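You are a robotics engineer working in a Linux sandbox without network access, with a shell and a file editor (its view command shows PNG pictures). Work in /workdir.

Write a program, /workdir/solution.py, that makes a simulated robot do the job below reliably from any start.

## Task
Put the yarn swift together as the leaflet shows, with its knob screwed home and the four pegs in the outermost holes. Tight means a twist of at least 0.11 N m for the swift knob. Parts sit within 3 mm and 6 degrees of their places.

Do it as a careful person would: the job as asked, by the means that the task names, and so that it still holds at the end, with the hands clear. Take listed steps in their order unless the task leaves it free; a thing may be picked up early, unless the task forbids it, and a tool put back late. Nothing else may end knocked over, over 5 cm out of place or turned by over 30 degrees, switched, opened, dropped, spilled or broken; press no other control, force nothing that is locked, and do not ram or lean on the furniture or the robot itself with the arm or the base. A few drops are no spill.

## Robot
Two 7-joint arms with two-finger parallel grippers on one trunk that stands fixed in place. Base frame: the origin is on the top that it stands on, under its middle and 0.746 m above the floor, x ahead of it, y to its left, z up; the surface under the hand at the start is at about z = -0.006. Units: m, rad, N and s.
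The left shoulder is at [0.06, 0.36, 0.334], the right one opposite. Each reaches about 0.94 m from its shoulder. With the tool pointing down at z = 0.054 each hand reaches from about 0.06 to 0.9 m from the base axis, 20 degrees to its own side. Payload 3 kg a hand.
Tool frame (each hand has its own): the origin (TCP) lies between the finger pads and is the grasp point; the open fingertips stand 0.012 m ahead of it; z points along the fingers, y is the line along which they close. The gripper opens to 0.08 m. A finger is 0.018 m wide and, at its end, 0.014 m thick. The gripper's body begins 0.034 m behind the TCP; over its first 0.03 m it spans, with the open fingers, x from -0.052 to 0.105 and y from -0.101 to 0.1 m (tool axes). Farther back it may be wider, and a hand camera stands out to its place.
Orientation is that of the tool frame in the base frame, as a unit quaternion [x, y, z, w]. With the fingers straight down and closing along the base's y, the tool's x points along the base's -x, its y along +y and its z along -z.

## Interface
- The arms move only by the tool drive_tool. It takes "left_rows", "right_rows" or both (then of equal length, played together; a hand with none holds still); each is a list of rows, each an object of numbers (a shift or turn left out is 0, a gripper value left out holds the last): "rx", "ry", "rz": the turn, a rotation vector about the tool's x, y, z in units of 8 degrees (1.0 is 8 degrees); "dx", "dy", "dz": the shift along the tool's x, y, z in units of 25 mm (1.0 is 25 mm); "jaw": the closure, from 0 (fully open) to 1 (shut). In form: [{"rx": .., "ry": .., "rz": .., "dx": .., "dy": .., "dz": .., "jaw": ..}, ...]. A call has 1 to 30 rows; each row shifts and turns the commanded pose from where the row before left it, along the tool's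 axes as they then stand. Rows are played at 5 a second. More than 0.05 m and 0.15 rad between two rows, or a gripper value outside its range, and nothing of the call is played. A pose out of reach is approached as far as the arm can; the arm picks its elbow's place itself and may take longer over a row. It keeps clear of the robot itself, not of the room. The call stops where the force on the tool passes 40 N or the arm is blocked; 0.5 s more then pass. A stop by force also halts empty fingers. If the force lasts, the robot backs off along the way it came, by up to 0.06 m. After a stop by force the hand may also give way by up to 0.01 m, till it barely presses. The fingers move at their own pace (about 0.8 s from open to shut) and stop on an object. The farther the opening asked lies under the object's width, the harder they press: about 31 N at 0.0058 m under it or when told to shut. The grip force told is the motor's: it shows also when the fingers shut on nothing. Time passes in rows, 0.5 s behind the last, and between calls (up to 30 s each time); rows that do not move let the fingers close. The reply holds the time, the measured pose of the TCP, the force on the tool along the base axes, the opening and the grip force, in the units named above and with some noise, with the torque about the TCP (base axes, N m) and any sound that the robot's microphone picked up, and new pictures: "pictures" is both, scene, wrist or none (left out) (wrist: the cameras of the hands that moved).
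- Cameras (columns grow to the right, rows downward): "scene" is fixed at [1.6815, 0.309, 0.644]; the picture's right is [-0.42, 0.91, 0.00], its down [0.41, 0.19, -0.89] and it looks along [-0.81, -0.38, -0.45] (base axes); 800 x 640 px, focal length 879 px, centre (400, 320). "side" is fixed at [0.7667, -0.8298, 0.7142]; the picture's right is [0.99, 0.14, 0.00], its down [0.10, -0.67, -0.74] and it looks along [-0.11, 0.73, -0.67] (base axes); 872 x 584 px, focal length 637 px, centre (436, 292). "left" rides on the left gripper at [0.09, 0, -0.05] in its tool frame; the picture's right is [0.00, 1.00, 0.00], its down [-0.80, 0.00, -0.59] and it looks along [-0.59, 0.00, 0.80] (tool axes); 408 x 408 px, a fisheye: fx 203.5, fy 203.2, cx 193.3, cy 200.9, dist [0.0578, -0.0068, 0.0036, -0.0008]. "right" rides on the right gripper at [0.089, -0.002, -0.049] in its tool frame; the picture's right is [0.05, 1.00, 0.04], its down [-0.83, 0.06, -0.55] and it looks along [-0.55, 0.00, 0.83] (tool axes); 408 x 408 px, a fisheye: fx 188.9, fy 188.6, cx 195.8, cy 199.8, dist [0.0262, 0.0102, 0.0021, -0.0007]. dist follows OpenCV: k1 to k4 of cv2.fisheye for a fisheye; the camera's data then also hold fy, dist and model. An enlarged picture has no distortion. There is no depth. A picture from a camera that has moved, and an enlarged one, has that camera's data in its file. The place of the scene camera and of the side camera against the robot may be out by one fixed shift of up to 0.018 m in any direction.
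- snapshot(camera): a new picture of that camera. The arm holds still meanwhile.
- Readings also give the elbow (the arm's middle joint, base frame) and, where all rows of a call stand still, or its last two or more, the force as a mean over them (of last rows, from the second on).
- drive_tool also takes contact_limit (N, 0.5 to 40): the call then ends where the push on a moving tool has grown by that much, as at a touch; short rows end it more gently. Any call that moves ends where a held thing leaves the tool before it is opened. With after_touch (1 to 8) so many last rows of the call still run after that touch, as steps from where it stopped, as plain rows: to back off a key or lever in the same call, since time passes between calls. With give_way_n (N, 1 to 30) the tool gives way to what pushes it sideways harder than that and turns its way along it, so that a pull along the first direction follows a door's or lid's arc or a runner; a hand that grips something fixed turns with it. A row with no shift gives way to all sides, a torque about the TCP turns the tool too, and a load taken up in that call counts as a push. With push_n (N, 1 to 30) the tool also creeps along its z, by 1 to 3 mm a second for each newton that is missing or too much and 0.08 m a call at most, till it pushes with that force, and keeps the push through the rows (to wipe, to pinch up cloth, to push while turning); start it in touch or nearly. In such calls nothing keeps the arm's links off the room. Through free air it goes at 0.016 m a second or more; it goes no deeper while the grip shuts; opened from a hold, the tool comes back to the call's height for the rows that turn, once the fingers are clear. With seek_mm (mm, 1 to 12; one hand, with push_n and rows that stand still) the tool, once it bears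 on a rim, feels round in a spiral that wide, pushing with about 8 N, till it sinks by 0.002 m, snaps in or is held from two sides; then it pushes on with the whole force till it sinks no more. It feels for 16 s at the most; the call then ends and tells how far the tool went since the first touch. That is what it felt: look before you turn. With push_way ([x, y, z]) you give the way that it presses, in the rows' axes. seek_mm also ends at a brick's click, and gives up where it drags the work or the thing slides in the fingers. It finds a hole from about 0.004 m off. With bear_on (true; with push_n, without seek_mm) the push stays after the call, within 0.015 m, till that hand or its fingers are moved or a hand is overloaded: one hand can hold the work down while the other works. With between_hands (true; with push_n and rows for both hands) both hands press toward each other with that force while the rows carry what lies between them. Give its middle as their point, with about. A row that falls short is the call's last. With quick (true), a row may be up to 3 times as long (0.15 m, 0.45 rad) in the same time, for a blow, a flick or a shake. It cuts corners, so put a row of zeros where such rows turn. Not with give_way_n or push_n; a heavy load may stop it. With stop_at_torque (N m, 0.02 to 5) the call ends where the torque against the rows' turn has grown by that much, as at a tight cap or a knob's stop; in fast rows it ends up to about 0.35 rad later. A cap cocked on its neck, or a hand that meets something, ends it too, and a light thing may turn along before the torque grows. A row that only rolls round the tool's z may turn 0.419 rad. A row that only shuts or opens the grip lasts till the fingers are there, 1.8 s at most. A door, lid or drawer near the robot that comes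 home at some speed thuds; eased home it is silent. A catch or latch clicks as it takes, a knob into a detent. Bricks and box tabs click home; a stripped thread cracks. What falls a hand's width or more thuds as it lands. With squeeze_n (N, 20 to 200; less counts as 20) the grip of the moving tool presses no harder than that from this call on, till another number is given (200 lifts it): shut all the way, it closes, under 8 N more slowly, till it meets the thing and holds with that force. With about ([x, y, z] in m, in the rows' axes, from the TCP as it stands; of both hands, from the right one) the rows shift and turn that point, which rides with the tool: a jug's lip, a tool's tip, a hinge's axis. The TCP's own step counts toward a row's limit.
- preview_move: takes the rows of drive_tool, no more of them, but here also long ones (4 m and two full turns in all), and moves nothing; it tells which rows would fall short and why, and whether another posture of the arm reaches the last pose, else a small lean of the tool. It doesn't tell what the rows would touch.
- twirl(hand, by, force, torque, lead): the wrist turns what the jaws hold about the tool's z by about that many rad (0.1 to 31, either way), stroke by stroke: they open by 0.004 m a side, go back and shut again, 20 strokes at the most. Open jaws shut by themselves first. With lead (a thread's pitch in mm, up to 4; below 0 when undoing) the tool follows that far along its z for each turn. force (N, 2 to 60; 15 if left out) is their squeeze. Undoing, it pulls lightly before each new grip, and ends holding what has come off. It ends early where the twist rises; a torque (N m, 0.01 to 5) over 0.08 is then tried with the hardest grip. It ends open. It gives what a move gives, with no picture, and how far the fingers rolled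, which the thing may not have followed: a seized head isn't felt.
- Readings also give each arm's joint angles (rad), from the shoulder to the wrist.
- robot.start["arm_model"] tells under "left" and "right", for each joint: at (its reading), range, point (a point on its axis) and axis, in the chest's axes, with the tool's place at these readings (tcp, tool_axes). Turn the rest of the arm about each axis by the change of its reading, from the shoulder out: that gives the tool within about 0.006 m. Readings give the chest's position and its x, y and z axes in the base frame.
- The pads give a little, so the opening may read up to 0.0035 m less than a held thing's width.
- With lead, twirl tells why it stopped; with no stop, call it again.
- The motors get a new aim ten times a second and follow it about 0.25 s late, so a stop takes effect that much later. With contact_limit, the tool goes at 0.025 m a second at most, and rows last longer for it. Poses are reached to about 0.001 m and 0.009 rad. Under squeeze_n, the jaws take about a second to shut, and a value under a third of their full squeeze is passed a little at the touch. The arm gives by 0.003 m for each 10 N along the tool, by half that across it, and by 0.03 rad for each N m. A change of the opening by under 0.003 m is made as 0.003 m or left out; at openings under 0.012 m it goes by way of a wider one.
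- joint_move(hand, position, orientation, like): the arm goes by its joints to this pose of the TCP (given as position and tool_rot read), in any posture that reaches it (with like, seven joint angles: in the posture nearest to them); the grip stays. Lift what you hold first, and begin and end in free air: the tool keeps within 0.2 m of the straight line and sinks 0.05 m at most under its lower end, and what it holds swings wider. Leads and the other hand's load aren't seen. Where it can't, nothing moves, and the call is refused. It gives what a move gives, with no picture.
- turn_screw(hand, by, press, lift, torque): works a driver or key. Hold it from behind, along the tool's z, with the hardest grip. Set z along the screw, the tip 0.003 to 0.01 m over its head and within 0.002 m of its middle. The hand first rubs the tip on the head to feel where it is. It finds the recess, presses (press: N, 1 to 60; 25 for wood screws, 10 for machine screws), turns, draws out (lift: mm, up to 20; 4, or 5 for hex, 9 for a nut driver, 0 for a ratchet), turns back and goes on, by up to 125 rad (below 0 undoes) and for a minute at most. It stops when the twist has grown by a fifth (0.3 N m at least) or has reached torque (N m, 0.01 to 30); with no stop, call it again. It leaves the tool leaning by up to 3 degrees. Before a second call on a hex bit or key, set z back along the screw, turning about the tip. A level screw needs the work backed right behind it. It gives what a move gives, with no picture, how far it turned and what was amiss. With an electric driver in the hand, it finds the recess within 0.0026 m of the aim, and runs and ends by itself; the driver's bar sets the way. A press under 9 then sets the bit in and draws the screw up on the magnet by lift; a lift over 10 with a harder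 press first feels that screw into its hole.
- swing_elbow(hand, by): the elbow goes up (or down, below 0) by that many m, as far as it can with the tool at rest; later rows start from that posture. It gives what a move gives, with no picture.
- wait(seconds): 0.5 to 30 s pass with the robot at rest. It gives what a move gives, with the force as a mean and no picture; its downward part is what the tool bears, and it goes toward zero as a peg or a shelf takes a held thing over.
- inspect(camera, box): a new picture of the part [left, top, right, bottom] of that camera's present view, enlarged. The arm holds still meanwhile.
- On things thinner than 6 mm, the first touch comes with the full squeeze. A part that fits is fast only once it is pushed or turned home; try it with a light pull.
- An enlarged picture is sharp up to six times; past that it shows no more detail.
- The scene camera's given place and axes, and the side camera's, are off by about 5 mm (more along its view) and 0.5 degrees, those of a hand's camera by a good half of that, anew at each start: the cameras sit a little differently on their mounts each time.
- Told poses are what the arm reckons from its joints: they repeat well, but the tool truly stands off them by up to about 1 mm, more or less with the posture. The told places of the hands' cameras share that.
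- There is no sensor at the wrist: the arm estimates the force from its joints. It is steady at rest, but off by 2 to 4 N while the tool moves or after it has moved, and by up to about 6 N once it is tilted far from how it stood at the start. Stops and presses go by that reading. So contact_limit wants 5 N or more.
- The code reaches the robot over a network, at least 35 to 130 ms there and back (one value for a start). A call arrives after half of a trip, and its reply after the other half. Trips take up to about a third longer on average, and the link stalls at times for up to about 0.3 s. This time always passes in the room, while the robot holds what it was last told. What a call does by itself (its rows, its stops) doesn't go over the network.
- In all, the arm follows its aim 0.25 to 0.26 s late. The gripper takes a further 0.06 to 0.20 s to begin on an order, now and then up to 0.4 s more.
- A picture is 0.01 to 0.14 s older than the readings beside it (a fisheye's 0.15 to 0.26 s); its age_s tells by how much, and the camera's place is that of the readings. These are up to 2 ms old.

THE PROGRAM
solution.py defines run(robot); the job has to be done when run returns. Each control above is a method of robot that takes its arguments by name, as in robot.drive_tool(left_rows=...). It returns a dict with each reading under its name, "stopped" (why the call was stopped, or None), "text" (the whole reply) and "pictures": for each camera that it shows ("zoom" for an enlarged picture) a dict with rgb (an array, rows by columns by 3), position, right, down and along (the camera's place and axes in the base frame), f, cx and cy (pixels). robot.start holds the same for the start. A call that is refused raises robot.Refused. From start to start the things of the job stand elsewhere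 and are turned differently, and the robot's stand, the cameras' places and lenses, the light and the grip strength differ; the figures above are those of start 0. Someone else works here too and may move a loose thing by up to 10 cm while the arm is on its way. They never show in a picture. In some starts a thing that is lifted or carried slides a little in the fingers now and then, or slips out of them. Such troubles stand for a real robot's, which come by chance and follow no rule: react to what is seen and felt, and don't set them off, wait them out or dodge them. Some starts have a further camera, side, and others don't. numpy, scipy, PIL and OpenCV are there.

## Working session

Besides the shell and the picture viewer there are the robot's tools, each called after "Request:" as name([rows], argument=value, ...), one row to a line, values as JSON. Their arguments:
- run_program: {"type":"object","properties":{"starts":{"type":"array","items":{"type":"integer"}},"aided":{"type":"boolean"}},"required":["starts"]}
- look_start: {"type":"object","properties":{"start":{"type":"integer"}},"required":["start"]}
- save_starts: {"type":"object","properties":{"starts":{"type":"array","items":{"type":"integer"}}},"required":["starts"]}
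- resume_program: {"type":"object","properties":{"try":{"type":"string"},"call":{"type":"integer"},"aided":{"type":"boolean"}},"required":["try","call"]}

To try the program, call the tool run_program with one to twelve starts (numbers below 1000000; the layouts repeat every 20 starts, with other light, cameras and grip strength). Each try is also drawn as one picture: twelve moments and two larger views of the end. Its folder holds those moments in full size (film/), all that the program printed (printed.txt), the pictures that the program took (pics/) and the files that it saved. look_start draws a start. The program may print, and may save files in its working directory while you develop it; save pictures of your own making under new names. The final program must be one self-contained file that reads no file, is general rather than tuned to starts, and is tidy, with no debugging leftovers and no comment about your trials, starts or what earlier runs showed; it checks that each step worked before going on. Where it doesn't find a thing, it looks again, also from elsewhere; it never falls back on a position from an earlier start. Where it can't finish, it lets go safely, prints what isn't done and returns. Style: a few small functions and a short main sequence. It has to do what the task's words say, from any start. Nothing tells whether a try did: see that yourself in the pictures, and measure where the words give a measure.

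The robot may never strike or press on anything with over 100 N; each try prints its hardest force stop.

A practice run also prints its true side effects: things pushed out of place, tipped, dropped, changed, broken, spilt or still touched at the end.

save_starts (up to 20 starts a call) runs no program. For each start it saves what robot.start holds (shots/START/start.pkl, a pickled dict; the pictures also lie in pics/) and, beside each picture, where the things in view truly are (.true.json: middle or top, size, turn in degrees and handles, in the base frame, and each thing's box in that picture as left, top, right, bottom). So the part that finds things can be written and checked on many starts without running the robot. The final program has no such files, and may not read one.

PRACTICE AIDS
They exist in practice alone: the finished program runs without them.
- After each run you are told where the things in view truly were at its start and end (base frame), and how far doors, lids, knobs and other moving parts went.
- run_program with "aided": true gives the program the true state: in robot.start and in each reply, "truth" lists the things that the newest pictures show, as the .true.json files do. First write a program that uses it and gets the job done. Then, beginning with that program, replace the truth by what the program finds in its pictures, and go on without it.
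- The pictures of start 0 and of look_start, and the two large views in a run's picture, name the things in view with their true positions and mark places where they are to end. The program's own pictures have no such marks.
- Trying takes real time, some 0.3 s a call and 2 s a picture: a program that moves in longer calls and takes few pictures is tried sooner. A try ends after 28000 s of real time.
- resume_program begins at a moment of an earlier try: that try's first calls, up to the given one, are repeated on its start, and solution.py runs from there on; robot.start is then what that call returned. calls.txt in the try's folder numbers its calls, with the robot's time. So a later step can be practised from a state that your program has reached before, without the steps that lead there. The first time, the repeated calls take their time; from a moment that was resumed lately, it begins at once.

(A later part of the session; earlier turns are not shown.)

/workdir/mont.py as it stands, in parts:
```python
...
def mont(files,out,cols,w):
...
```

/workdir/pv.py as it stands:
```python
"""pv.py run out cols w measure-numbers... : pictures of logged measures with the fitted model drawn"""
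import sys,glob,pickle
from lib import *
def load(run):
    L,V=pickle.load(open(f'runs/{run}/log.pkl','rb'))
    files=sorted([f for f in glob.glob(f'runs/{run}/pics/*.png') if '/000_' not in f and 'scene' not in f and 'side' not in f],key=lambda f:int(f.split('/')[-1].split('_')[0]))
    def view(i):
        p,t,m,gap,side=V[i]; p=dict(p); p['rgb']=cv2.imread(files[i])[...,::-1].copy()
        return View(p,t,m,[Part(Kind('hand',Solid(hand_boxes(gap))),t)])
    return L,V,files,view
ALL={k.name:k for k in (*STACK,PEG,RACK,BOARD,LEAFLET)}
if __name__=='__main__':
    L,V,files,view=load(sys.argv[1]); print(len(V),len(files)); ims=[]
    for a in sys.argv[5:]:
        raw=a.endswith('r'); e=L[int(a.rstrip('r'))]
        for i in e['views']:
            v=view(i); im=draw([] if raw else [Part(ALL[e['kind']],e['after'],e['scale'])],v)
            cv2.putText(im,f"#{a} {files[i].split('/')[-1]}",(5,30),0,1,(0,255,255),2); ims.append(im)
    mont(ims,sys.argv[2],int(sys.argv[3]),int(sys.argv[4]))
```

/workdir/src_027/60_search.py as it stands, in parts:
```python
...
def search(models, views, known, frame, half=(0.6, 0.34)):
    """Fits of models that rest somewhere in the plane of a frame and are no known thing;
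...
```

Request:
resume_program(try="031_start127", call=565, aided=true)

```text
start 127: the program ran to its end; ended at 1027 s after 12 calls; force stops 0; side effects: none; picture: runs/033_start127/film.png
truly, at the start (base frame, m): cross foot middle [0.395, -0.12, 0.012], turned 63.0 degrees; turned spacer middle [0.719, -0.246, 0.023], turned 123.0 degrees; swift arm middle [0.578, -0.323, 0.012], turned -129.0 degrees; swift arm middle [0.835, 0.004, 0.012], turned -127.0 degrees; nylon ring middle [0.479, -0.355, 0.007], turned -153.0 degrees; skein peg middle [0.67, 0.125, 0.054], turned 53.0 degrees; skein peg middle [0.697, 0.161, 0.054], turned 53.0 degrees; skein peg middle [0.724, 0.197, 0.054], turned -157.0 degrees; skein peg middle [0.736, 0.255, 0.052], turned 103.0 degrees; swift knob middle [0.696, 0.036, 0.015], turned 138.0 degrees; spindle foot middle [0.615, -0.084, 0.054], turned 53.0 degrees; green project board middle [0.643, -0.104, 0.008], turned 53.0 degrees; teal t-shirt middle [0.422, 0.535, 0.023], its own corners (two of the hem, then the upper outer ends) [[0.461, 0.483, -0.003], [0.49, 0.57, -0.003], [0.482, 0.61, -0.004], [0.408, 0.443, -0.004]], the middle of its top edge [0.354, 0.612, -0.003], 20% lying open
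truly, at the end (base frame, m): cross foot middle [0.624, -0.077, 0.015], turned -41.0 degrees; turned spacer middle [0.625, -0.077, 0.047], turned -62.0 degrees; swift arm middle [0.625, -0.077, 0.076], turned -131.0 degrees; swift arm middle [0.625, -0.076, 0.076], turned -41.0 degrees; nylon ring middle [0.624, -0.077, 0.089], turned -13.0 degrees; skein peg middle [0.737, -0.175, 0.119], turned 64.0 degrees; skein peg middle [0.512, 0.023, 0.119], turned -86.0 degrees; skein peg middle [0.719, 0.036, 0.119], turned -172.0 degrees; skein peg middle [0.527, -0.19, 0.119], turned 71.0 degrees; swift knob middle [0.624, -0.077, 0.106], turned -143.0 degrees; spindle foot middle [0.624, -0.077, 0.054], turned 49.0 degrees; green project board middle [0.643, -0.105, 0.008], turned 53.0 degrees; yarn swift leaflet middle [0.301, 0.062, 0.128], turned 56.0 degrees
open 1022.2 [0.7153, 0.0242, 0.1456] 0.0254 [-0.3, 0.8, 1.2] [('skein peg', [0.719, 0.028, 0.118], 4), ('swift kno', [0.615, -0.084, 0.106], 0)]
up 1023.2 [0.7153, 0.0249, 0.1576] 0.0252 [-1.4, -1.2, -5.2] [('skein peg', [0.72, 0.029, 0.131], 0), ('swift kno', [0.619, -0.081, 0.107], 1)]
up 1024.2 [0.7155, 0.0244, 0.174] 0.0254 [0.1, 0.6, 0.8] [('skein peg', [0.719, 0.036, 0.119], 4), ('swift kno', [0.624, -0.077, 0.106], 0)]
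up 1025.2 [0.7153, 0.0251, 0.1878] 0.0254 [0.1, 0.4, -0.3] [('skein peg', [0.719, 0.036, 0.119], 4), ('swift kno', [0.624, -0.077, 0.106], 0)]
up 1026.2 [0.7152, 0.0253, 0.2019] 0.0254 [-0.2, 0.7, 0.6] [('skein peg', [0.719, 0.036, 0.119], 4), ('swift kno', [0.624, -0.077, 0.106], 0)]
up 1027.1 [0.716, 0.0257, 0.2163] 0.0254 [-1.0, -0.2, 0.1] [('skein peg', [0.719, 0.036, 0.119], 4), ('swift kno', [0.624, -0.077, 0.106], 0)]
```

```bash
cd /workdir && for d in runs/026_start* runs/028_start* runs/031_start*; do echo $d $(grep -v '^$' $d/printed.txt | tail -16 | grep 'TRUTH skein' | awk '{print $NF}') '|' $(grep '<< transfer True peg' $d/printed.txt | sed 's/.*tilt \(\[[^]]*\]\).*off \(\[[^]]*\]\).*/\1\2/' | tr -s ' '); done | sed 's/runs.//' | cut -c1-190
```

```text
026_start101 0 0 0 0 0 |
026_start102 0 1 0 0 | [-0.4 0.1][ 0.2 0.4 -0.2] [0.2 0.2][ 0.1 -1.1 -0.4] [ 0.7 -0.1][ 0.1 0.2 -0.3] [ 0.1 -0.4][-0.1 0.2 -0. ]
026_start103 0 0 0 0 0 |
026_start105 89 0 0 1 89 | [ 0.3 -0.2][ 0.4 0.3 -0.7] [-0.1 0.4][-0.4 0.3 -0.1] [ 1. -0.7][-0.2 -0.4 -0.2]
026_start106 1 0 0 0 | [-0.3 -0.3][ 0.4 -0. -0.3] [-0.3 0.3][-0. 0. -0.3] [0.1 0.2][-0.2 0.3 -0.5] [ 0.1 -0.3][-0.1 -0.3 -0.6]
026_start107 0 1 1 1 | [0.3 0.2][ 0.7 0.2 -0.7] [-0. -0.1][-0.4 0.6 -0.5] [0.5 0.3][ 0.1 -0.3 -0.1] [-0. 0.4][ 0. 0.4 -0.5]
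026_start109 0 1 0 0 | [-0.4 0. ][-0.3 -0.6 -0.7] [-0.1 0.2][ 0.1 -0.5 -0.3] [0.1 0.3][-0.3 0.3 -0.3] [-0. -0.][-0.2 -0.5 -0.8]
026_start110 0 0 0 0 |
026_start111 0 1 1 0 | [-0.1 -0.1][-0.4 -0.2 -0.9] [-0.1 -0.4][-0.5 0.2 -0.4] [ 0.9 -0.4][ 0. -0.4 -0.5] [ 0. -0.2][-0.3 -0.5 -0.9]
026_start112 1 0 1 0 | [ 0.2 -0.2][-0.5 -0.2 -0.4] [-0.2 -0.6][ 0.3 -0.5 -0.6] [-0.2 -0.2][-0.2 0.3 0. ] [ 0.5 -0. ][-0.1 -0.4 -0.6]
026_start113 1 0 1 1 | [-0.3 0.5][ 0.6 0.5 -0.8] [ 0. -0.5][-0.3 0.4 -0.3] [-0.1 0.4][-0. -0.1 -0.2] [ 0. -0.1][ 0.2 0.7 -0.7]
026_start117 1 1 0 1 | [-0.1 0.2][-0.4 -0.4 -1.1] [-0.6 -0.9][-0.4 0.7 -0.9] [-0.5 -0.7][ 0.2 -0.7 -0.9] [0. 0.4][-0.3 -0.6 -0.9]
028_start100 1 1 0 0 | [-0.2 -0.4][ 0.5 -0.1 -0.7] [ 0.9 -0.7][ 0.3 -0. -0.8] [0.2 0.2][ 0.2 -0.2 -1.8] [-0.3 -0.2][ 0.2 -0.2 0.5]
028_start101 0 0 0 0 | [-0.2 -0.2][-0.5 0.1 -0.4] [ 0.6 -0.1][ 0. 0.1 -0.8] [-0.1 -0.1][-0.2 0.5 -0.6] [ 0.2 -0. ][ 0.2 0.2 -0.3]
028_start103 1 0 0 0 | [-0.3 0.3][ 0.6 0.3 -0.6] [0.2 0.1][-0. 0.3 -0.6] [ 0. -0.2][-0.4 0.6 -0.4] [-0.4 0.4][-0.1 0.3 -0.3]
028_start105 1 0 1 0 | [ 0.4 -0.1][-0.5 -0.2 -0.5] [-0.3 0.1][-0.1 -0. 0.2] [-0.2 0.5][0. 0. 0.] [ 0.2 -0.3][-0.1 -0.4 -0.6]
028_start108 0 1 1 1 | [-0.2 0.2][-0.2 -0.2 -0.6] [ 0.2 -0.3][-0.5 0.5 -1.5] [ 0.5 -0.7][-0.1 -0. -0.8] [-0.6 -0.8][ 0.3 -0.4 -0.6]
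028_start109 1 0 0 0 | [-0.2 -0.1][-0.5 -0.5 -0.3] [-0.1 -0.5][ 0.4 -0.7 -0.5] [0.3 0.1][-0. 0.3 0.1] [-0.4 0. ][-0.2 -0.6 -0.6]
028_start110 0 0 1 1 | [0.1 0.5][0.3 0.3 0.3] [ 0.2 -0.1][ 0.3 -0.6 -0.4] [0.2 0.1][-0.4 0.4 -0.4] [-0.5 -0.4][-0.1 0.2 -0.1]
028_start114 0 1 0 1 | [0.2 0.6][-0.6 -0.2 -0.7] [0.1 0.2][-0.5 0.8 -1.1] [0.5 0.5][ 0.1 -0.4 -0.1] [ 0.3 -0.1][-0.2 -0.3 -0.7]
028_start115 0 0 0 0 | [-0.2 -0.3][ 0.3 0.3 -0.7] [-0. 0.1][-0.2 0.2 -0. ] [ 0.2 -0.3][ 0.1 -0.4 -1.2] [-0. -0.][ 0.1 0.5 -0.4]
028_start116 0 1 0 0 | [ 0.1 -0.5][-0.4 0. -0.4] [-0.1 -0.7][-0.2 0.9 -0.6] [ 0.1 -0.3][ 0.5 -0.7 -0.9] [ 0.2 -0.1][ 0.1 0.6 -0.8]
028_start118 0 0 0 0 |
028_start119 0 0 0 0 | [-0.1 -0.9][ 0.2 0.2 -1.2] [ 0. -0.1][-0.4 0.6 -0.6] [ 0.5 -0.3][-0.1 -0.1 0.2] [0.2 0.2][-0.9 -0.4 -0.9]
031_start118 0 0 1 1 | [-0.3 0. ][ 0.4 0.4 -0.6] [ 0.3 -0.2][ 0.5 -0.5 -0.5] [-0.2 0.7][-0.1 0.2 0.2] [0.2 0.3][ 0.1 0.3 -0.5]
031_start121 0 1 1 1 | [0.3 0.3][ 0. -0. -0.] [0.1 0.5][-0.3 -0. -0.5] [-0.1 0.3][0.3 0. 0.1] [0.3 0.2][ 0.4 0.3 -0.5]
031_start122 0 0 0 0 | [0.1 0. ][ 0.5 0.3 -0.4] [-0.1 0.3][ 0.2 -0.3 -0.6] [-0. 0.1][-0.4 0.3 -0.4] [ 0.2 -0.3][ 0.1 0.6 -0.9]
031_start123 0 0 1 0 | [-0.1 -0.2][-0.9 -0.3 -1.4] [0.1 0.2][-0. 0.6 -0.4] [0.2 0.3][ 0. 0.1 -0.2] [-0.1 -0.1][ 0.5 0.2 -0.6]
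031_start124 0 1 1 0 | [-0.2 0. ][ 0.6 0.3 -1. ] [0.3 0.3][ 0.1 -0.4 -0.4] [-0. 0.6][-0.4 0.4 -0.6] [0. 0.3][0. 0.2 0.1]
031_start126 0 0 1 1 | [ 0.1 -0.1][ 0.4 -0. -0.4] [-0.2 0.2][ 0.1 -0. -0.1] [0. 0.6][-0.1 0.1 -0.3] [-0.1 0.3][-0.2 -0.7 -0.7]
031_start127 5 4 5 4 | [0.1 0. ][ 0.4 0. -0.2] [0. 0.][-0.2 0.5 -0.5] [-0.1 -0. ][ 0.1 -0.1 0.1] [-2.7 -7.9][-18.3 -2.3 3.5] [ 0.2 -5.5][-0.8 -1.9 1.7] [-0.7 -3.6][-2. 6.5 -2.1] [ 0.1 -2.9][
031_start131 0 0 0 0 | [-0.5 -0. ][ 0.1 0.2 -0. ] [-0.3 0.3][-0.3 0.3 -0.4] [-0.4 -0.1][-0.1 -0.2 -0.9] [ 0.4 -0.1][-0.4 -0.3 -1. ]
031_start132 0 0 0 0 0 |
031_start133 1 1 1 0 | [-0.4 0.1][ 0.3 0.3 -0.5] [-0.4 -0.5][-0.6 0.2 -0.5] [-0.6 0.3][ 0.4 -0.5 -0.5] [0.2 0.4][ 0.2 0.6 -0.6]
031_start137 0 0 0 1 | [-0.2 0.1][-0.2 -0.3 -0.1] [0.1 0.1][ 0.6 -1. -1.3] [0.1 0.2][ 0.1 -0. 0.5] [0.5 0.2][-0.1 -0.2 -0.6]
031_start138 1 1 0 0 | [-0.1 -0.6][-0.4 -0.2 -0.4] [-0.2 -0.6][ 0.4 -0.6 -0.6] [-0.3 -0.4][ 0.3 0.4 -0.2] [-0.1 0. ][ 0.1 0.3 -0.4]
```

```bash
cd /workdir && n=$(grep -n 'spacer slipped' runs/031_start132/printed.txt | head -1 | cut -d: -f1); sed -n "$((n-12)),$((n+75))p" runs/031_start132/printed.txt | grep -v -e 'seen True' -e 'TRUTH [^t]' -e 'TRUTH te' -e 'jump.* 38[0-9]\.\]' | cut -c1-190; grep -B4 -h 'slipped out' runs/02[68]*/printed.txt runs/031*/printed.txt | cut -c1-120
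cat > solution.py <<'E'
def run(robot):
    def tr(tag,q):
        r=robot.snapshot(camera='left')
        print(tag,q['time_s'],q['left_position'],q['left_finger_gap'],q['left_wrist_force'],[(t['name'][:9],t['centre'],t.get('tilt'),t.get('yaw')) for t in r['truth'] if 'knob' in t['name'] or ('peg' in t['name'] and t['centre'][0]>.65 and t['centre'][1]>-.05)])
    tr('open',robot.drive_tool(left_rows=[{'jaw':.4}]))
    for a in (0,8,8,8,8,8,-20,-20):
        robot.drive_tool(left_rows=[{'jaw':1}])
        robot.drive_tool(left_rows=[{'rz':a/8/5}]*5)
        robot.drive_tool(left_rows=[{'jaw':.4}])
        tr(f'turn {a}',robot.wait(seconds=1))
E
```

```text
>> transfer spacer
>> approach spacer
  t349.9 jump right [ 491. -389.  115.] yaw -41 lean 15 gap 79.7 dq 0.01
  #19 measure True 0.86 spacer [ 491.7 -389.4    4.5] tilt [ 0.1 -0.2] yaw 48.8 d [ 0.89 -0.74 -0.09] r [ 0.16  0.08 -0.  ]
<< approach right 2.9 [ 0.  0. 41.] pitch 15 cpu 1.1
  t352.4 gap 50.9 -> 50.8 grip 0.1 F [-0.6 -0.6 -2.4] 
  t353.1 drive right True [ 492. -389.   95.] d [ 0.14 -0.74  0.61] r [0.02 0.08 0.01] F [ 0.2 -0.4 -1. ] gap 50.8  
  t355.7 drive right True [ 492. -389.   45.] d [0.04 0.16 0.01] r [-0.07  0.11  0.13] F [-1.  -1.5  0.2] gap 50.8  
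  #20 measure True 0.91 spacer [ 491.9 -389.5    4.3] tilt [ 0.1 -0. ] yaw 48.8 d [ 0.13 -0.09 -0.27] r [0.01 0.14 0.  ]
  t358.1 gap 0.0 -> 36.2 grip 38.6 F [-1.1 -1.3  0.2] 
  t360.4 drive right False [ 492. -389.  155.] d [ -0.05  -0.34 -12.28] r [-0.07  0.12  0.03] F [ 0.6 -1.6 -2.5] gap 0.0 stopped in row 9 (right hand): the held thing left the tool; the comm
Looking again, as the spacer slipped out of the fingers.
  t362.4 gap 12.0 -> 12.1 grip 0.0 F [ 0.8 -1.6 -2.3] 
  t365.0 drive right True [ 492. -390.  253.] d [-0.1  0.2  0. ] r [-0. -0.  0.] F [-2.1 -1.  -2.8] gap 12.1  
TRUTH turned spacer [0.506, -0.346, 0.022] 134.0 90
>> take_stock
  t369.6 gap 80.0 -> 80.1 grip 0.1 F [-1.1 -0.9 -2. ] 
>> locate_board
<< locate_board 0.94 board [ 635.2 -143.5    4.6] tilt [ 0. -0.] yaw 48.8 cpu 0.4
>> search
<< search 0.37 spacer [767.1 177.7   3.5] tilt [-3.5  3.7] yaw 48.7 | 0.32 spacer [674.5  66.6   2.3] tilt [-4.6  0.3] yaw 48.9 cpu 1.0
>> find_on_swift spacer
  t402.0 jump right [ 614. -121.  216.] yaw 23 lean 0 gap 80.1 dq 0.01
<< find_on_swift None cpu 0.2
>> find_fallen spacer
>> search
<< search 0.70 spacer [ 491.7 -357.8   22.2] tilt [41.1 39.9] yaw 134.1 | 0.35 spacer [674.6  66.1   0.7] tilt [-4.4  1.4] yaw 48.8 cpu 2.6
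  t407.6 jump right [ 489. -334.  245.] yaw -33 lean 0 gap 80.1 dq 0.01
  t411.2 jump right [ 490. -356.  245.] yaw 37 lean 0 gap 80.1 dq 0.02
>> search
<< search 0.81 spacer [ 519.9 -331.8   22.4] tilt [-41.3 -39.7] yaw -46.2 | 0.32 spacer [ 554.3 -381.9    4. ] tilt [-7.6 10.3] yaw 0.7 cpu 1.2
<< find_fallen spacer [ 492.5 -358.    22.3] tilt [41.4 39.7] yaw 133.8 cpu 5.9
>> transfer spacer
>> approach spacer
<< approach NO_PLAN cpu 0.1
<< transfer False spacer [ 492.5 -358.    23.5] tilt [41.4 39.7] yaw 133.8 off [256.9  65.5  -3.2] cpu 0.1
Looking again, as no hand can bring the spacer to its place.
TRUTH turned spacer [0.506, -0.346, 0.022] 134.0 90
>> take_stock
  t382.6 drive left True [ 362. -288.   13.] d [0.79 0.3  0.22] r [-0.08 -0.13  0.13] F [-0.6 -0.5  1.4] gap 42.8  
  #35 measure True 0.95 upper arm [ 393.1 -248.5   -2. ] tilt [ 0.1 -0.1] yaw 51.6 d [ 0.29  0.09 -0.07] r [ 0.1   0.12 
  t385.4 gap 0.0 -> 29.4 grip 44.3 F [-0.3 -0.2  1.1] 
  t386.8 drive left False [ 362. -288.  123.] d [  0.57  -0.16 -58.19] r [-0.17 -0.14  0.18] F [ 0.   0.3 -1.2] gap 0.0 
Looking again, as the upper arm slipped out of the fingers.
--
  t327.6 drive right True [ 603. -378.   19.] d [0.42 0.02 0.25] r [-0.11 -0.06  0.21] F [-0.9  1.8 -1.1] gap 41.5  
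  #27 measure True 0.91 lower arm [ 622.5 -336.1    4.5] tilt [ 0.1 -0.2] yaw 65.5 d [ 0.22 -0.44  0.05] r [ 0.15  0.12 
  t329.9 gap 0.0 -> 27.5 grip 27.7 F [-1.1  1.7 -1.1] 
  t332.2 drive right False [ 603. -378.  129.] d [-0.29  0.05 -5.96] r [-0.12 -0.05  0.26] F [-0.1  1.8 -2.5] gap 0.0 st
Looking again, as the lower arm slipped out of the fingers.
--
  t143.0 drive left True [ 269. -130.   18.] d [ 0.38 -0.12  0.3 ] r [ 0.07  0.15 -0.05] F [ 1.1 -0.6  1.3] gap 49.0  
  #1 measure True 0.97 cross foot [ 332.8 -102.9   -0.8] tilt [-0.  -0.2] yaw -157.3 d [ 0.16 -0.05  0.27] r [ 0.15 -0.0
  t146.1 gap 0.0 -> 35.3 grip 37.5 F [ 1.3 -0.1  1.8] 
  t147.8 drive left False [ 269. -130.  128.] d [  0.05   0.16 -42.59] r [-0.03  0.11 -0.02] F [0.1 1.3 0.7] gap 0.0 sto
Looking again, as the cross foot slipped out of the fingers.
--
  t177.7 drive left True [ 405. -155.   17.] d [-0.    0.58 -0.35] r [ 0.01 -0.01 -0.12] F [-0.9  0.1 -0.1] gap 48.2  
  #5 measure True 0.95 cross foot [ 356.  -204.1   -1.8] tilt [0.1 0.1] yaw -134.7 d [-0.31  0.36  0.25] r [-0.07  0.11 
  t180.7 gap 0.0 -> 35.3 grip 20.7 F [-1.4  0.6  0.4] 
  t182.1 drive left False [ 405. -155.  127.] d [ -0.59  -0.   -53.69] r [ 0.01 -0.01 -0.08] F [-0.4 -0.5 -1.5] gap 0.0 
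Looking again, as the cross foot slipped out of the fingers.
--
  t178.8 drive left True [ 478. -125.   24.] d [0.3  0.86 0.06] r [-0.1  -0.02  0.1 ] F [ 1.2  1.2 -0.7] gap 46.9  
  #5 measure True 0.96 cross foot [ 412.8 -129.9    2.6] tilt [-2.8  2.7] yaw -176.4 d [ 0.03 -0.23 -0.65] r [-0.57 -0.0
  t181.8 gap 0.0 -> 33.8 grip 39.1 F [ 1.1  1.4 -0.4] 
  t183.1 drive left False [ 478. -125.  134.] d [  0.01   0.33 -61.99] r [-0.06  0.18 -0.07] F [ 0.1  0.1 -2.2] gap 0.0 
Looking again, as the cross foot slipped out of the fingers.
--
  t355.7 drive right True [ 492. -389.   45.] d [0.04 0.16 0.01] r [-0.07  0.11  0.13] F [-1.  -1.5  0.2] gap 50.8  
  #20 measure True 0.91 spacer [ 491.9 -389.5    4.3] tilt [ 0.1 -0. ] yaw 48.8 d [ 0.13 -0.09 -0.27] r [0.01 0.14 0.  ]
  t358.1 gap 0.0 -> 36.2 grip 38.6 F [-1.1 -1.3  0.2] 
  t360.4 drive right False [ 492. -389.  155.] d [ -0.05  -0.34 -12.28] r [-0.07  0.12  0.03] F [ 0.6 -1.6 -2.5] gap 0.0
Looking again, as the spacer slipped out of the fingers.
```

Request:
resume_program(try="031_start127", call=565, aided=true)

```text
start 127: the program ran to its end; ended at 1070 s after 42 calls; force stops 0; side effects: swift peg2 is still touched; picture: runs/034_start127/film.png
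truly, at the start (base frame, m): cross foot middle [0.395, -0.12, 0.012], turned 63.0 degrees; turned spacer middle [0.719, -0.246, 0.023], turned 123.0 degrees; swift arm middle [0.578, -0.323, 0.012], turned -129.0 degrees; swift arm middle [0.835, 0.004, 0.012], turned -127.0 degrees; nylon ring middle [0.479, -0.355, 0.007], turned -153.0 degrees; skein peg middle [0.67, 0.125, 0.054], turned 53.0 degrees; skein peg middle [0.697, 0.161, 0.054], turned 53.0 degrees; skein peg middle [0.724, 0.197, 0.054], turned -157.0 degrees; skein peg middle [0.736, 0.255, 0.052], turned 103.0 degrees; swift knob middle [0.696, 0.036, 0.015], turned 138.0 degrees; spindle foot middle [0.615, -0.084, 0.054], turned 53.0 degrees; green project board middle [0.643, -0.104, 0.008], turned 53.0 degrees; teal t-shirt middle [0.422, 0.535, 0.023], its own corners (two of the hem, then the upper outer ends) [[0.461, 0.483, -0.003], [0.49, 0.57, -0.003], [0.482, 0.61, -0.004], [0.408, 0.443, -0.004]], the middle of its top edge [0.354, 0.612, -0.003], 20% lying open
truly, at the end (base frame, m): cross foot middle [0.622, -0.081, 0.015], turned -43.0 degrees; turned spacer middle [0.622, -0.08, 0.047], turned -63.0 degrees; swift arm middle [0.624, -0.08, 0.076], turned -133.0 degrees; swift arm middle [0.623, -0.08, 0.076], turned -42.0 degrees; nylon ring middle [0.623, -0.08, 0.089], turned -14.0 degrees; skein peg middle [0.734, -0.181, 0.119], turned 63.0 degrees; skein peg middle [0.512, 0.021, 0.119], turned -87.0 degrees; skein peg middle [0.728, 0.031, 0.119], turned -173.0 degrees; skein peg middle [0.522, -0.19, 0.119], turned 69.0 degrees; swift knob middle [0.623, -0.08, 0.106], turned -145.0 degrees; spindle foot middle [0.623, -0.08, 0.054], turned 47.0 degrees; green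 project board middle [0.643, -0.105, 0.008], turned 53.0 degrees; yarn swift leaflet middle [0.301, 0.062, 0.128], turned 56.0 degrees
open 1022.4 [0.7146, 0.0237, 0.145] 0.0482 [-0.2, -1.2, 0.4] [('skein peg', [0.729, 0.031, 0.118], 4, -171.0), ('swift kno', [0.621, -0.079, 0.106], 0, -144.0)]
turn 0 1028.3 [0.7145, 0.0235, 0.1455] 0.0475 [-1.7, -0.5, -0.4] [('skein peg', [0.728, 0.03, 0.118], 4, -171.0), ('swift kno', [0.621, -0.079, 0.106], 0, -143.0)]
turn 8 1034.2 [0.7157, 0.0245, 0.1459] 0.048 [-0.5, 1.4, -0.6] [('skein peg', [0.715, 0.031, 0.119], 5, 178.0), ('swift kno', [0.619, -0.081, 0.106], 0, -143.0)]
turn 8 1040.4 [0.7154, 0.0242, 0.1459] 0.048 [0.3, 0.5, 0.9] [('skein peg', [0.716, 0.03, 0.119], 5, 170.0), ('swift kno', [0.619, -0.081, 0.106], 0, -143.0)]
turn 8 1046.4 [0.7154, 0.0243, 0.1458] 0.048 [-0.5, 0.0, 0.1] [('skein peg', [0.716, 0.03, 0.119], 5, 163.0), ('swift kno', [0.619, -0.081, 0.106], 0, -143.0)]
turn 8 1052.5 [0.7158, 0.0248, 0.1463] 0.048 [-0.8, 0.6, 1.0] [('skein peg', [0.717, 0.03, 0.119], 4, 155.0), ('swift kno', [0.619, -0.081, 0.106], 0, -143.0)]
turn 8 1058.3 [0.7168, 0.0263, 0.1467] 0.0478 [2.7, 3.5, 1.6] [('skein peg', [0.707, 0.035, 0.121], 8, 147.0), ('swift kno', [0.618, -0.081, 0.106], 0, -143.0)]
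turn -20 1064.2 [0.716, 0.0254, 0.1473] 0.0475 [2.1, 2.0, 1.4] [('skein peg', [0.704, 0.029, 0.121], 8, 167.0), ('swift kno', [0.615, -0.087, 0.106], 0, -145.0)]
turn -20 1070.0 [0.7149, 0.0243, 0.1456] 0.0473 [-1.3, -1.3, -0.4] [('skein peg', [0.728, 0.031, 0.119], 5, -173.0), ('swift kno', [0.623, -0.08, 0.106], 0, -145.0)]
```

```bash
cd /workdir && python - <<'E'
from pv import *
L,V,files,view=load('031_start127')
ims=[]
for m in (80,82,87,89):
    im=cv2.imread(files[L[m]['views'][0]]); h=im.shape[0]; ims.append(cv2.resize(np.clip(im[int(.3*h):int(.95*h),int(.18*h):int(.83*h)]*2.2,0,255).astype(np.uint8),(500,500)))
for f in sorted(glob.glob('runs/034_start127/pics/*left.png'))[-9:][0:8:2]:
    im=cv2.imread(f); ims.append(cv2.resize(np.clip(im[190:390,90:290]*1.6,0,255).astype(np.uint8),(500,500),interpolation=cv2.INTER_CUBIC))
mont(ims,'v/a.png',4,400)
E
grep -H -A6 'measure True.* peg .* d \[[^]]* -[3-9]\.[0-9 ]*\]' runs/02[68]*/printed.txt runs/031*/printed.txt | grep 'measure True.* peg .* d \[[^]]* -[3-9]\.[0-9 ]*\]' | cut -c1-180
```

```text
runs/026_start102/printed.txt:  #86 measure True 0.89 peg [510.9 -38.8 116. ] tilt [0.1 0.1] yaw 96.2 d [ 0.18  1.31 -5.69] r [ 0.19 -0.22  0.  ]
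runs/026_start105/printed.txt:  #69 measure True 0.92 peg [ 533.3 -184.8  108.5] tilt [-1.3 -0.4] yaw 19.1 d [ 2.47  6.8  -6.16] r [ 0.47 -1.25  0.  ]
runs/028_start100/printed.txt:  #74 measure True 0.90 peg [ 579.7 -261.   109.1] tilt [0.1 0.5] yaw 55.5 d [-0.93 -1.55 -5.97] r [-0.34  0.24 -0.  ]
runs/028_start103/printed.txt:  #81 measure True 0.86 peg [ 636.6 -218.   107. ] tilt [0.4 0.4] yaw 54.5 d [-1.23 -1.57 -6.13] r [-0.24  0.07  0.  ]
runs/031_start123/printed.txt:  #75 measure True 0.87 peg [ 433.6 -257.   108.6] tilt [-0.1 -0.3] yaw 72.9 d [ 0.65  1.23 -6.01] r [ 0.39 -0.31 -0.  ]
runs/031_start127/printed.txt:  #87 measure True 0.93 peg [715.4  28.2 113.3] tilt [-0.3 -0.5] yaw 32.7 d [-0.19  1.27 -6.44] r [ 0.51 -0.1   0.  ]
runs/031_start127/printed.txt:  #102 measure True 0.91 peg [ 723.8 -107.8   66.4] tilt [ 0.1 -4.9] yaw -65.2 d [ 1.92  0.94 -4.92] r [0.09 0.27 0.02]
runs/031_start127/printed.txt:  #106 measure True 0.89 peg [ 728.4 -105.6   66.3] tilt [-0.7 -3.6] yaw -65.2 d [ 3.46  0.09 -4.29] r [-0.17  0.96  0.06]
```

View /workdir/v/a.png

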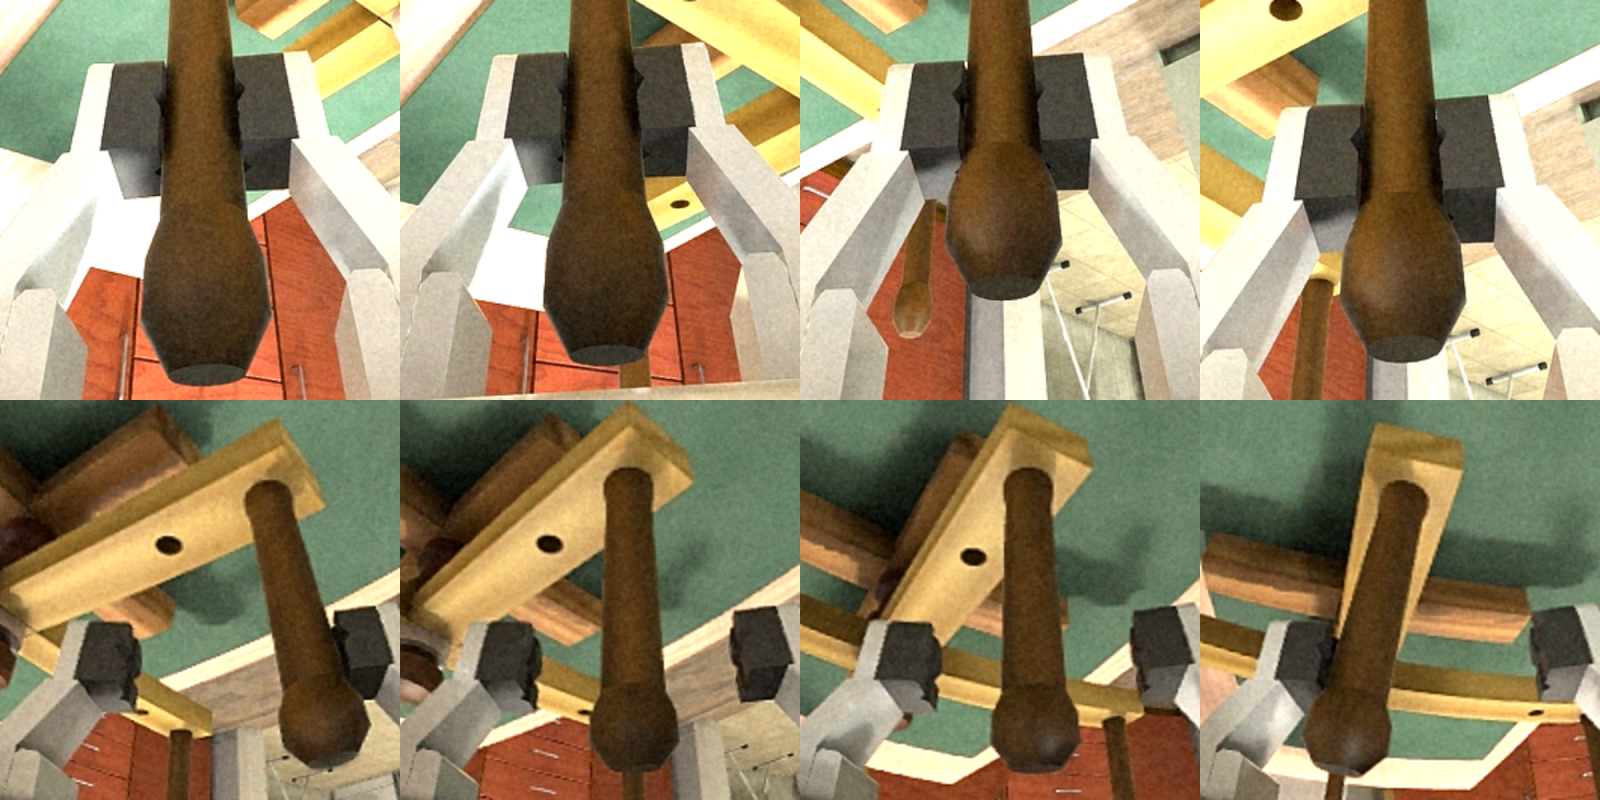

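```bash
cd /workdir && cat > solution.py <<'E'
import numpy as np
from scipy.spatial.transform import Rotation as R
def run(robot):
    def state():
        T=robot.snapshot(camera='left')['truth']
        k=[t for t in T if 'knob' in t['name']][0]; p=[t for t in T if 'peg' in t['name'] and t['centre'][0]>.65 and t['centre'][1]>-.05][0]
        return np.array(k['centre']),p
    def D(rows,**k): return robot.drive_tool(left_rows=rows,**k)
    k0=np.array([0.615,-0.084,0.106])
    def report(tag):
        q=robot.wait(seconds=.5); k,p=state(); Rm=R.from_quat(q['left_tool_rot']).as_matrix()
        print(tag,'peg in tool',((np.array(p['centre'])-q['left_position'])@Rm*1e3).round()[:2],'tilt',p['tilt'],'swift',((k-k0)*1e3).round()[:2])
        want=np.array([.7152,.0243,.1455])+(k-k0)*[1,1,0]; d=(want-q['left_position'])@Rm/.025
        D([dict(dx=d[0]/2,dy=d[1]/2,dz=d[2]/2)]*2)
    def grip(n):
        D([{'jaw':1}],squeeze_n=n); r=D([{'rz':.5}]*2+[{'rz':-.5}]*4+[{'rz':.5}]*2); return f"{r['left_grasp_force']} {r['left_finger_gap']}"
    def twist_release():
        D([{'jaw':1-19/80}]); D([{'rz':1}]*2+[{'rz':-1}]*2); D([{'jaw':.5}])
    twist_release(); report('twist')
    for i in range(5):
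        g=grip(200); twist_release(); report('200 twist '+g)
    for i in range(5):
        g=grip(20); D([{'jaw':.5}]); report('20 plain '+g)
    for i in range(5):
        g=grip(200); D([{'jaw':.5}]); report('200 plain '+g)
E
```

```text
(no output)
```

Request:
resume_program(try="031_start127", call=565, aided=true)

```text
start 127: the program ran to its end; ended at 1150 s after 106 calls; force stops 0; side effects: the hand isn't clear of swift peg2; picture: runs/035_start127/film.png
truly, at the start (base frame, m): cross foot middle [0.395, -0.12, 0.012], turned 63.0 degrees; turned spacer middle [0.719, -0.246, 0.023], turned 123.0 degrees; swift arm middle [0.578, -0.323, 0.012], turned -129.0 degrees; swift arm middle [0.835, 0.004, 0.012], turned -127.0 degrees; nylon ring middle [0.479, -0.355, 0.007], turned -153.0 degrees; skein peg middle [0.67, 0.125, 0.054], turned 53.0 degrees; skein peg middle [0.697, 0.161, 0.054], turned 53.0 degrees; skein peg middle [0.724, 0.197, 0.054], turned -157.0 degrees; skein peg middle [0.736, 0.255, 0.052], turned 103.0 degrees; swift knob middle [0.696, 0.036, 0.015], turned 138.0 degrees; spindle foot middle [0.615, -0.084, 0.054], turned 53.0 degrees; green project board middle [0.643, -0.104, 0.008], turned 53.0 degrees; teal t-shirt middle [0.422, 0.535, 0.023], its own corners (two of the hem, then the upper outer ends) [[0.461, 0.483, -0.003], [0.49, 0.57, -0.003], [0.482, 0.61, -0.004], [0.408, 0.443, -0.004]], the middle of its top edge [0.354, 0.612, -0.003], 20% lying open
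truly, at the end (base frame, m): cross foot middle [0.622, -0.078, 0.015], turned -42.0 degrees; turned spacer middle [0.622, -0.079, 0.047], turned -64.0 degrees; swift arm middle [0.621, -0.079, 0.076], turned -132.0 degrees; swift arm middle [0.621, -0.079, 0.076], turned -42.0 degrees; nylon ring middle [0.621, -0.079, 0.089], turned -12.0 degrees; skein peg middle [0.733, -0.178, 0.119], turned 64.0 degrees; skein peg middle [0.509, 0.021, 0.119], turned -87.0 degrees; skein peg middle [0.721, 0.032, 0.118], turned -171.0 degrees; skein peg middle [0.522, -0.191, 0.119], turned 70.0 degrees; swift knob middle [0.621, -0.078, 0.106], turned -143.0 degrees; spindle foot middle [0.621, -0.078, 0.054], turned 48.0 degrees; green project board middle [0.643, -0.105, 0.008], turned 53.0 degrees; yarn swift leaflet middle [0.301, 0.062, 0.128], turned 56.0 degrees
twist peg in tool [ 2. 12.] tilt 4 swift [3. 3.]
200 twist 42.0 0.0139 peg in tool [5. 1.] tilt 4 swift [6. 6.]
200 twist 41.5 0.0139 peg in tool [3. 1.] tilt 3 swift [6. 6.]
200 twist 42.0 0.0139 peg in tool [3. 0.] tilt 3 swift [6. 6.]
200 twist 42.1 0.0139 peg in tool [3. 1.] tilt 3 swift [6. 6.]
200 twist 42.0 0.0139 peg in tool [2. 0.] tilt 2 swift [6. 6.]
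20 plain 17.3 0.0139 peg in tool [2. 1.] tilt 2 swift [6. 6.]
20 plain 17.2 0.0139 peg in tool [2. 0.] tilt 2 swift [6. 6.]
20 plain 16.9 0.0139 peg in tool [2. 1.] tilt 3 swift [6. 6.]
20 plain 17.2 0.0139 peg in tool [2. 0.] tilt 2 swift [6. 6.]
20 plain 17.0 0.0139 peg in tool [2. 0.] tilt 2 swift [6. 6.]
200 plain 42.7 0.0139 peg in tool [1. 1.] tilt 2 swift [6. 6.]
200 plain 41.9 0.0139 peg in tool [2. 1.] tilt 2 swift [6. 6.]
200 plain 41.8 0.0139 peg in tool [2. 1.] tilt 2 swift [6. 6.]
200 plain 41.9 0.0139 peg in tool [2. 1.] tilt 2 swift [6. 6.]
200 plain 41.7 0.0139 peg in tool [2. 1.] tilt 2 swift [6. 6.]
```

```bash
cd /workdir && python - <<'E'
import glob,re
for f in sorted(glob.glob('runs/02[68]_*/printed.txt')+glob.glob('runs/031_*/printed.txt')):
    s=open(f).read(); o=[]
    for blk in s.split('>> transfer peg')[1:]:
        m=re.search(r'gap 0.0 -> ([\d.]+) grip ([\d.]+)',blk); e=blk.find('<< press_home')
        if not m or e<0: continue
        g=re.findall(r'\] gap ([\d.]+)',blk[:e]); 
        d=re.search(r'measure \w+ [\d.]+ \w+ arm.* d \[([^]]*)\]',blk[e:])
        dd=max(abs(float(x)) for x in d.group(1).split())
        o.append(f"{m.group(1)}>{g[-1]}({dd:.0f})")
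    if o: print(f[5:17],m and m.group(2),*o[:5])
E
```

```text
026_start102 24.1 13.7>13.7(0) 13.7>13.7(0) 13.7>13.7(1) 13.7>13.7(0)
026_start105 None 14.0>13.2(1) 14.0>14.0(0) 14.0>14.0(0)
026_start106 39.0 13.7>13.7(0) 13.7>13.7(0) 13.7>13.7(0) 13.7>13.3(0)
026_start107 39.5 13.9>13.9(1) 13.9>13.9(0) 13.9>13.9(0) 13.9>13.9(0)
026_start109 22.0 13.1>12.9(0) 13.1>13.1(0) 13.1>13.1(0)
026_start111 28.4 12.9>12.9(0) 12.9>12.9(0) 12.9>12.9(0) 12.9>12.9(0)
026_start112 45.2 13.2>13.2(1) 13.2>13.2(0) 13.2>13.2(0) 13.2>13.2(1)
026_start113 36.3 13.2>13.2(1) 13.2>13.2(0) 13.2>13.2(0) 13.2>13.2(0)
026_start117 32.0 12.9>12.9(0) 12.9>12.9(0) 12.9>12.8(0) 12.9>12.9(0)
028_start100 22.2 13.6>13.4(1) 13.6>13.6(0) 13.6>13.6(1) 13.6>13.6(0)
028_start101 33.4 13.7>13.7(1) 13.7>13.7(1) 13.7>13.7(0) 13.7>13.7(0)
028_start103 38.9 13.7>13.7(1) 13.7>13.5(0) 13.7>13.7(1) 13.5>13.5(0)
028_start105 44.1 14.0>13.7(1) 14.0>14.0(1) 14.0>14.0(1) 13.7>13.7(0)
028_start108 37.0 13.7>13.7(0) 13.7>13.7(1) 13.7>13.7(0) 13.7>13.7(0)
028_start109 22.5 13.3>13.1(0) 13.1>12.9(0) 13.1>12.9(1) 13.1>12.9(0)
028_start110 36.2 13.2>13.0(0) 13.2>13.2(0) 13.0>13.0(0) 13.2>13.2(1)
028_start114 22.4 12.8>12.8(0) 13.0>13.0(0) 13.0>13.0(1) 13.0>13.0(0)
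028_start115 24.3 13.7>13.7(1) 13.3>13.3(1) 13.5>13.5(0) 13.3>13.3(1)
028_start116 21.9 13.3>13.3(0) 13.2>13.1(0) 13.2>13.2(0) 13.2>13.2(1)
028_start119 36.5 12.9>12.9(1) 12.9>12.9(0) 12.9>12.9(0) 12.9>12.9(1)
031_start118 36.6 13.1>13.1(0) 13.3>13.3(0) 13.1>13.1(1) 13.1>13.1(0)
031_start121 25.5 13.6>13.6(1) 13.6>13.6(1) 13.6>13.6(1) 13.6>13.6(0)
031_start122 40.4 13.7>13.7(1) 13.7>13.7(0) 13.7>13.7(0) 13.7>13.7(0)
031_start123 20.7 13.7>13.7(1) 13.7>13.7(0) 13.7>13.7(1) 13.7>13.7(1)
031_start124 38.4 13.4>13.4(0) 13.4>13.4(1) 13.3>13.3(0) 13.4>13.4(0)
031_start126 21.9 13.6>13.6(0) 13.6>13.6(0) 13.6>13.6(0) 13.5>13.4(0)
031_start127 41.5 13.9>13.9(0) 13.9>13.9(0) 13.9>13.9(0) 13.9>13.4(3) 13.9>13.9(9)
031_start131 19.6 12.9>12.8(0) 13.0>12.9(0) 12.9>12.9(0) 13.0>13.0(1)
031_start133 28.9 13.3>13.1(1) 13.3>13.3(1) 13.3>13.3(1) 13.3>13.3(0)
031_start137 40.5 13.0>12.8(0) 13.0>13.0(0) 12.8>12.8(0) 12.8>12.8(1)
031_start138 29.0 13.2>13.2(1) 13.2>13.2(1) 13.2>13.2(1) 13.2>13.2(0)
```

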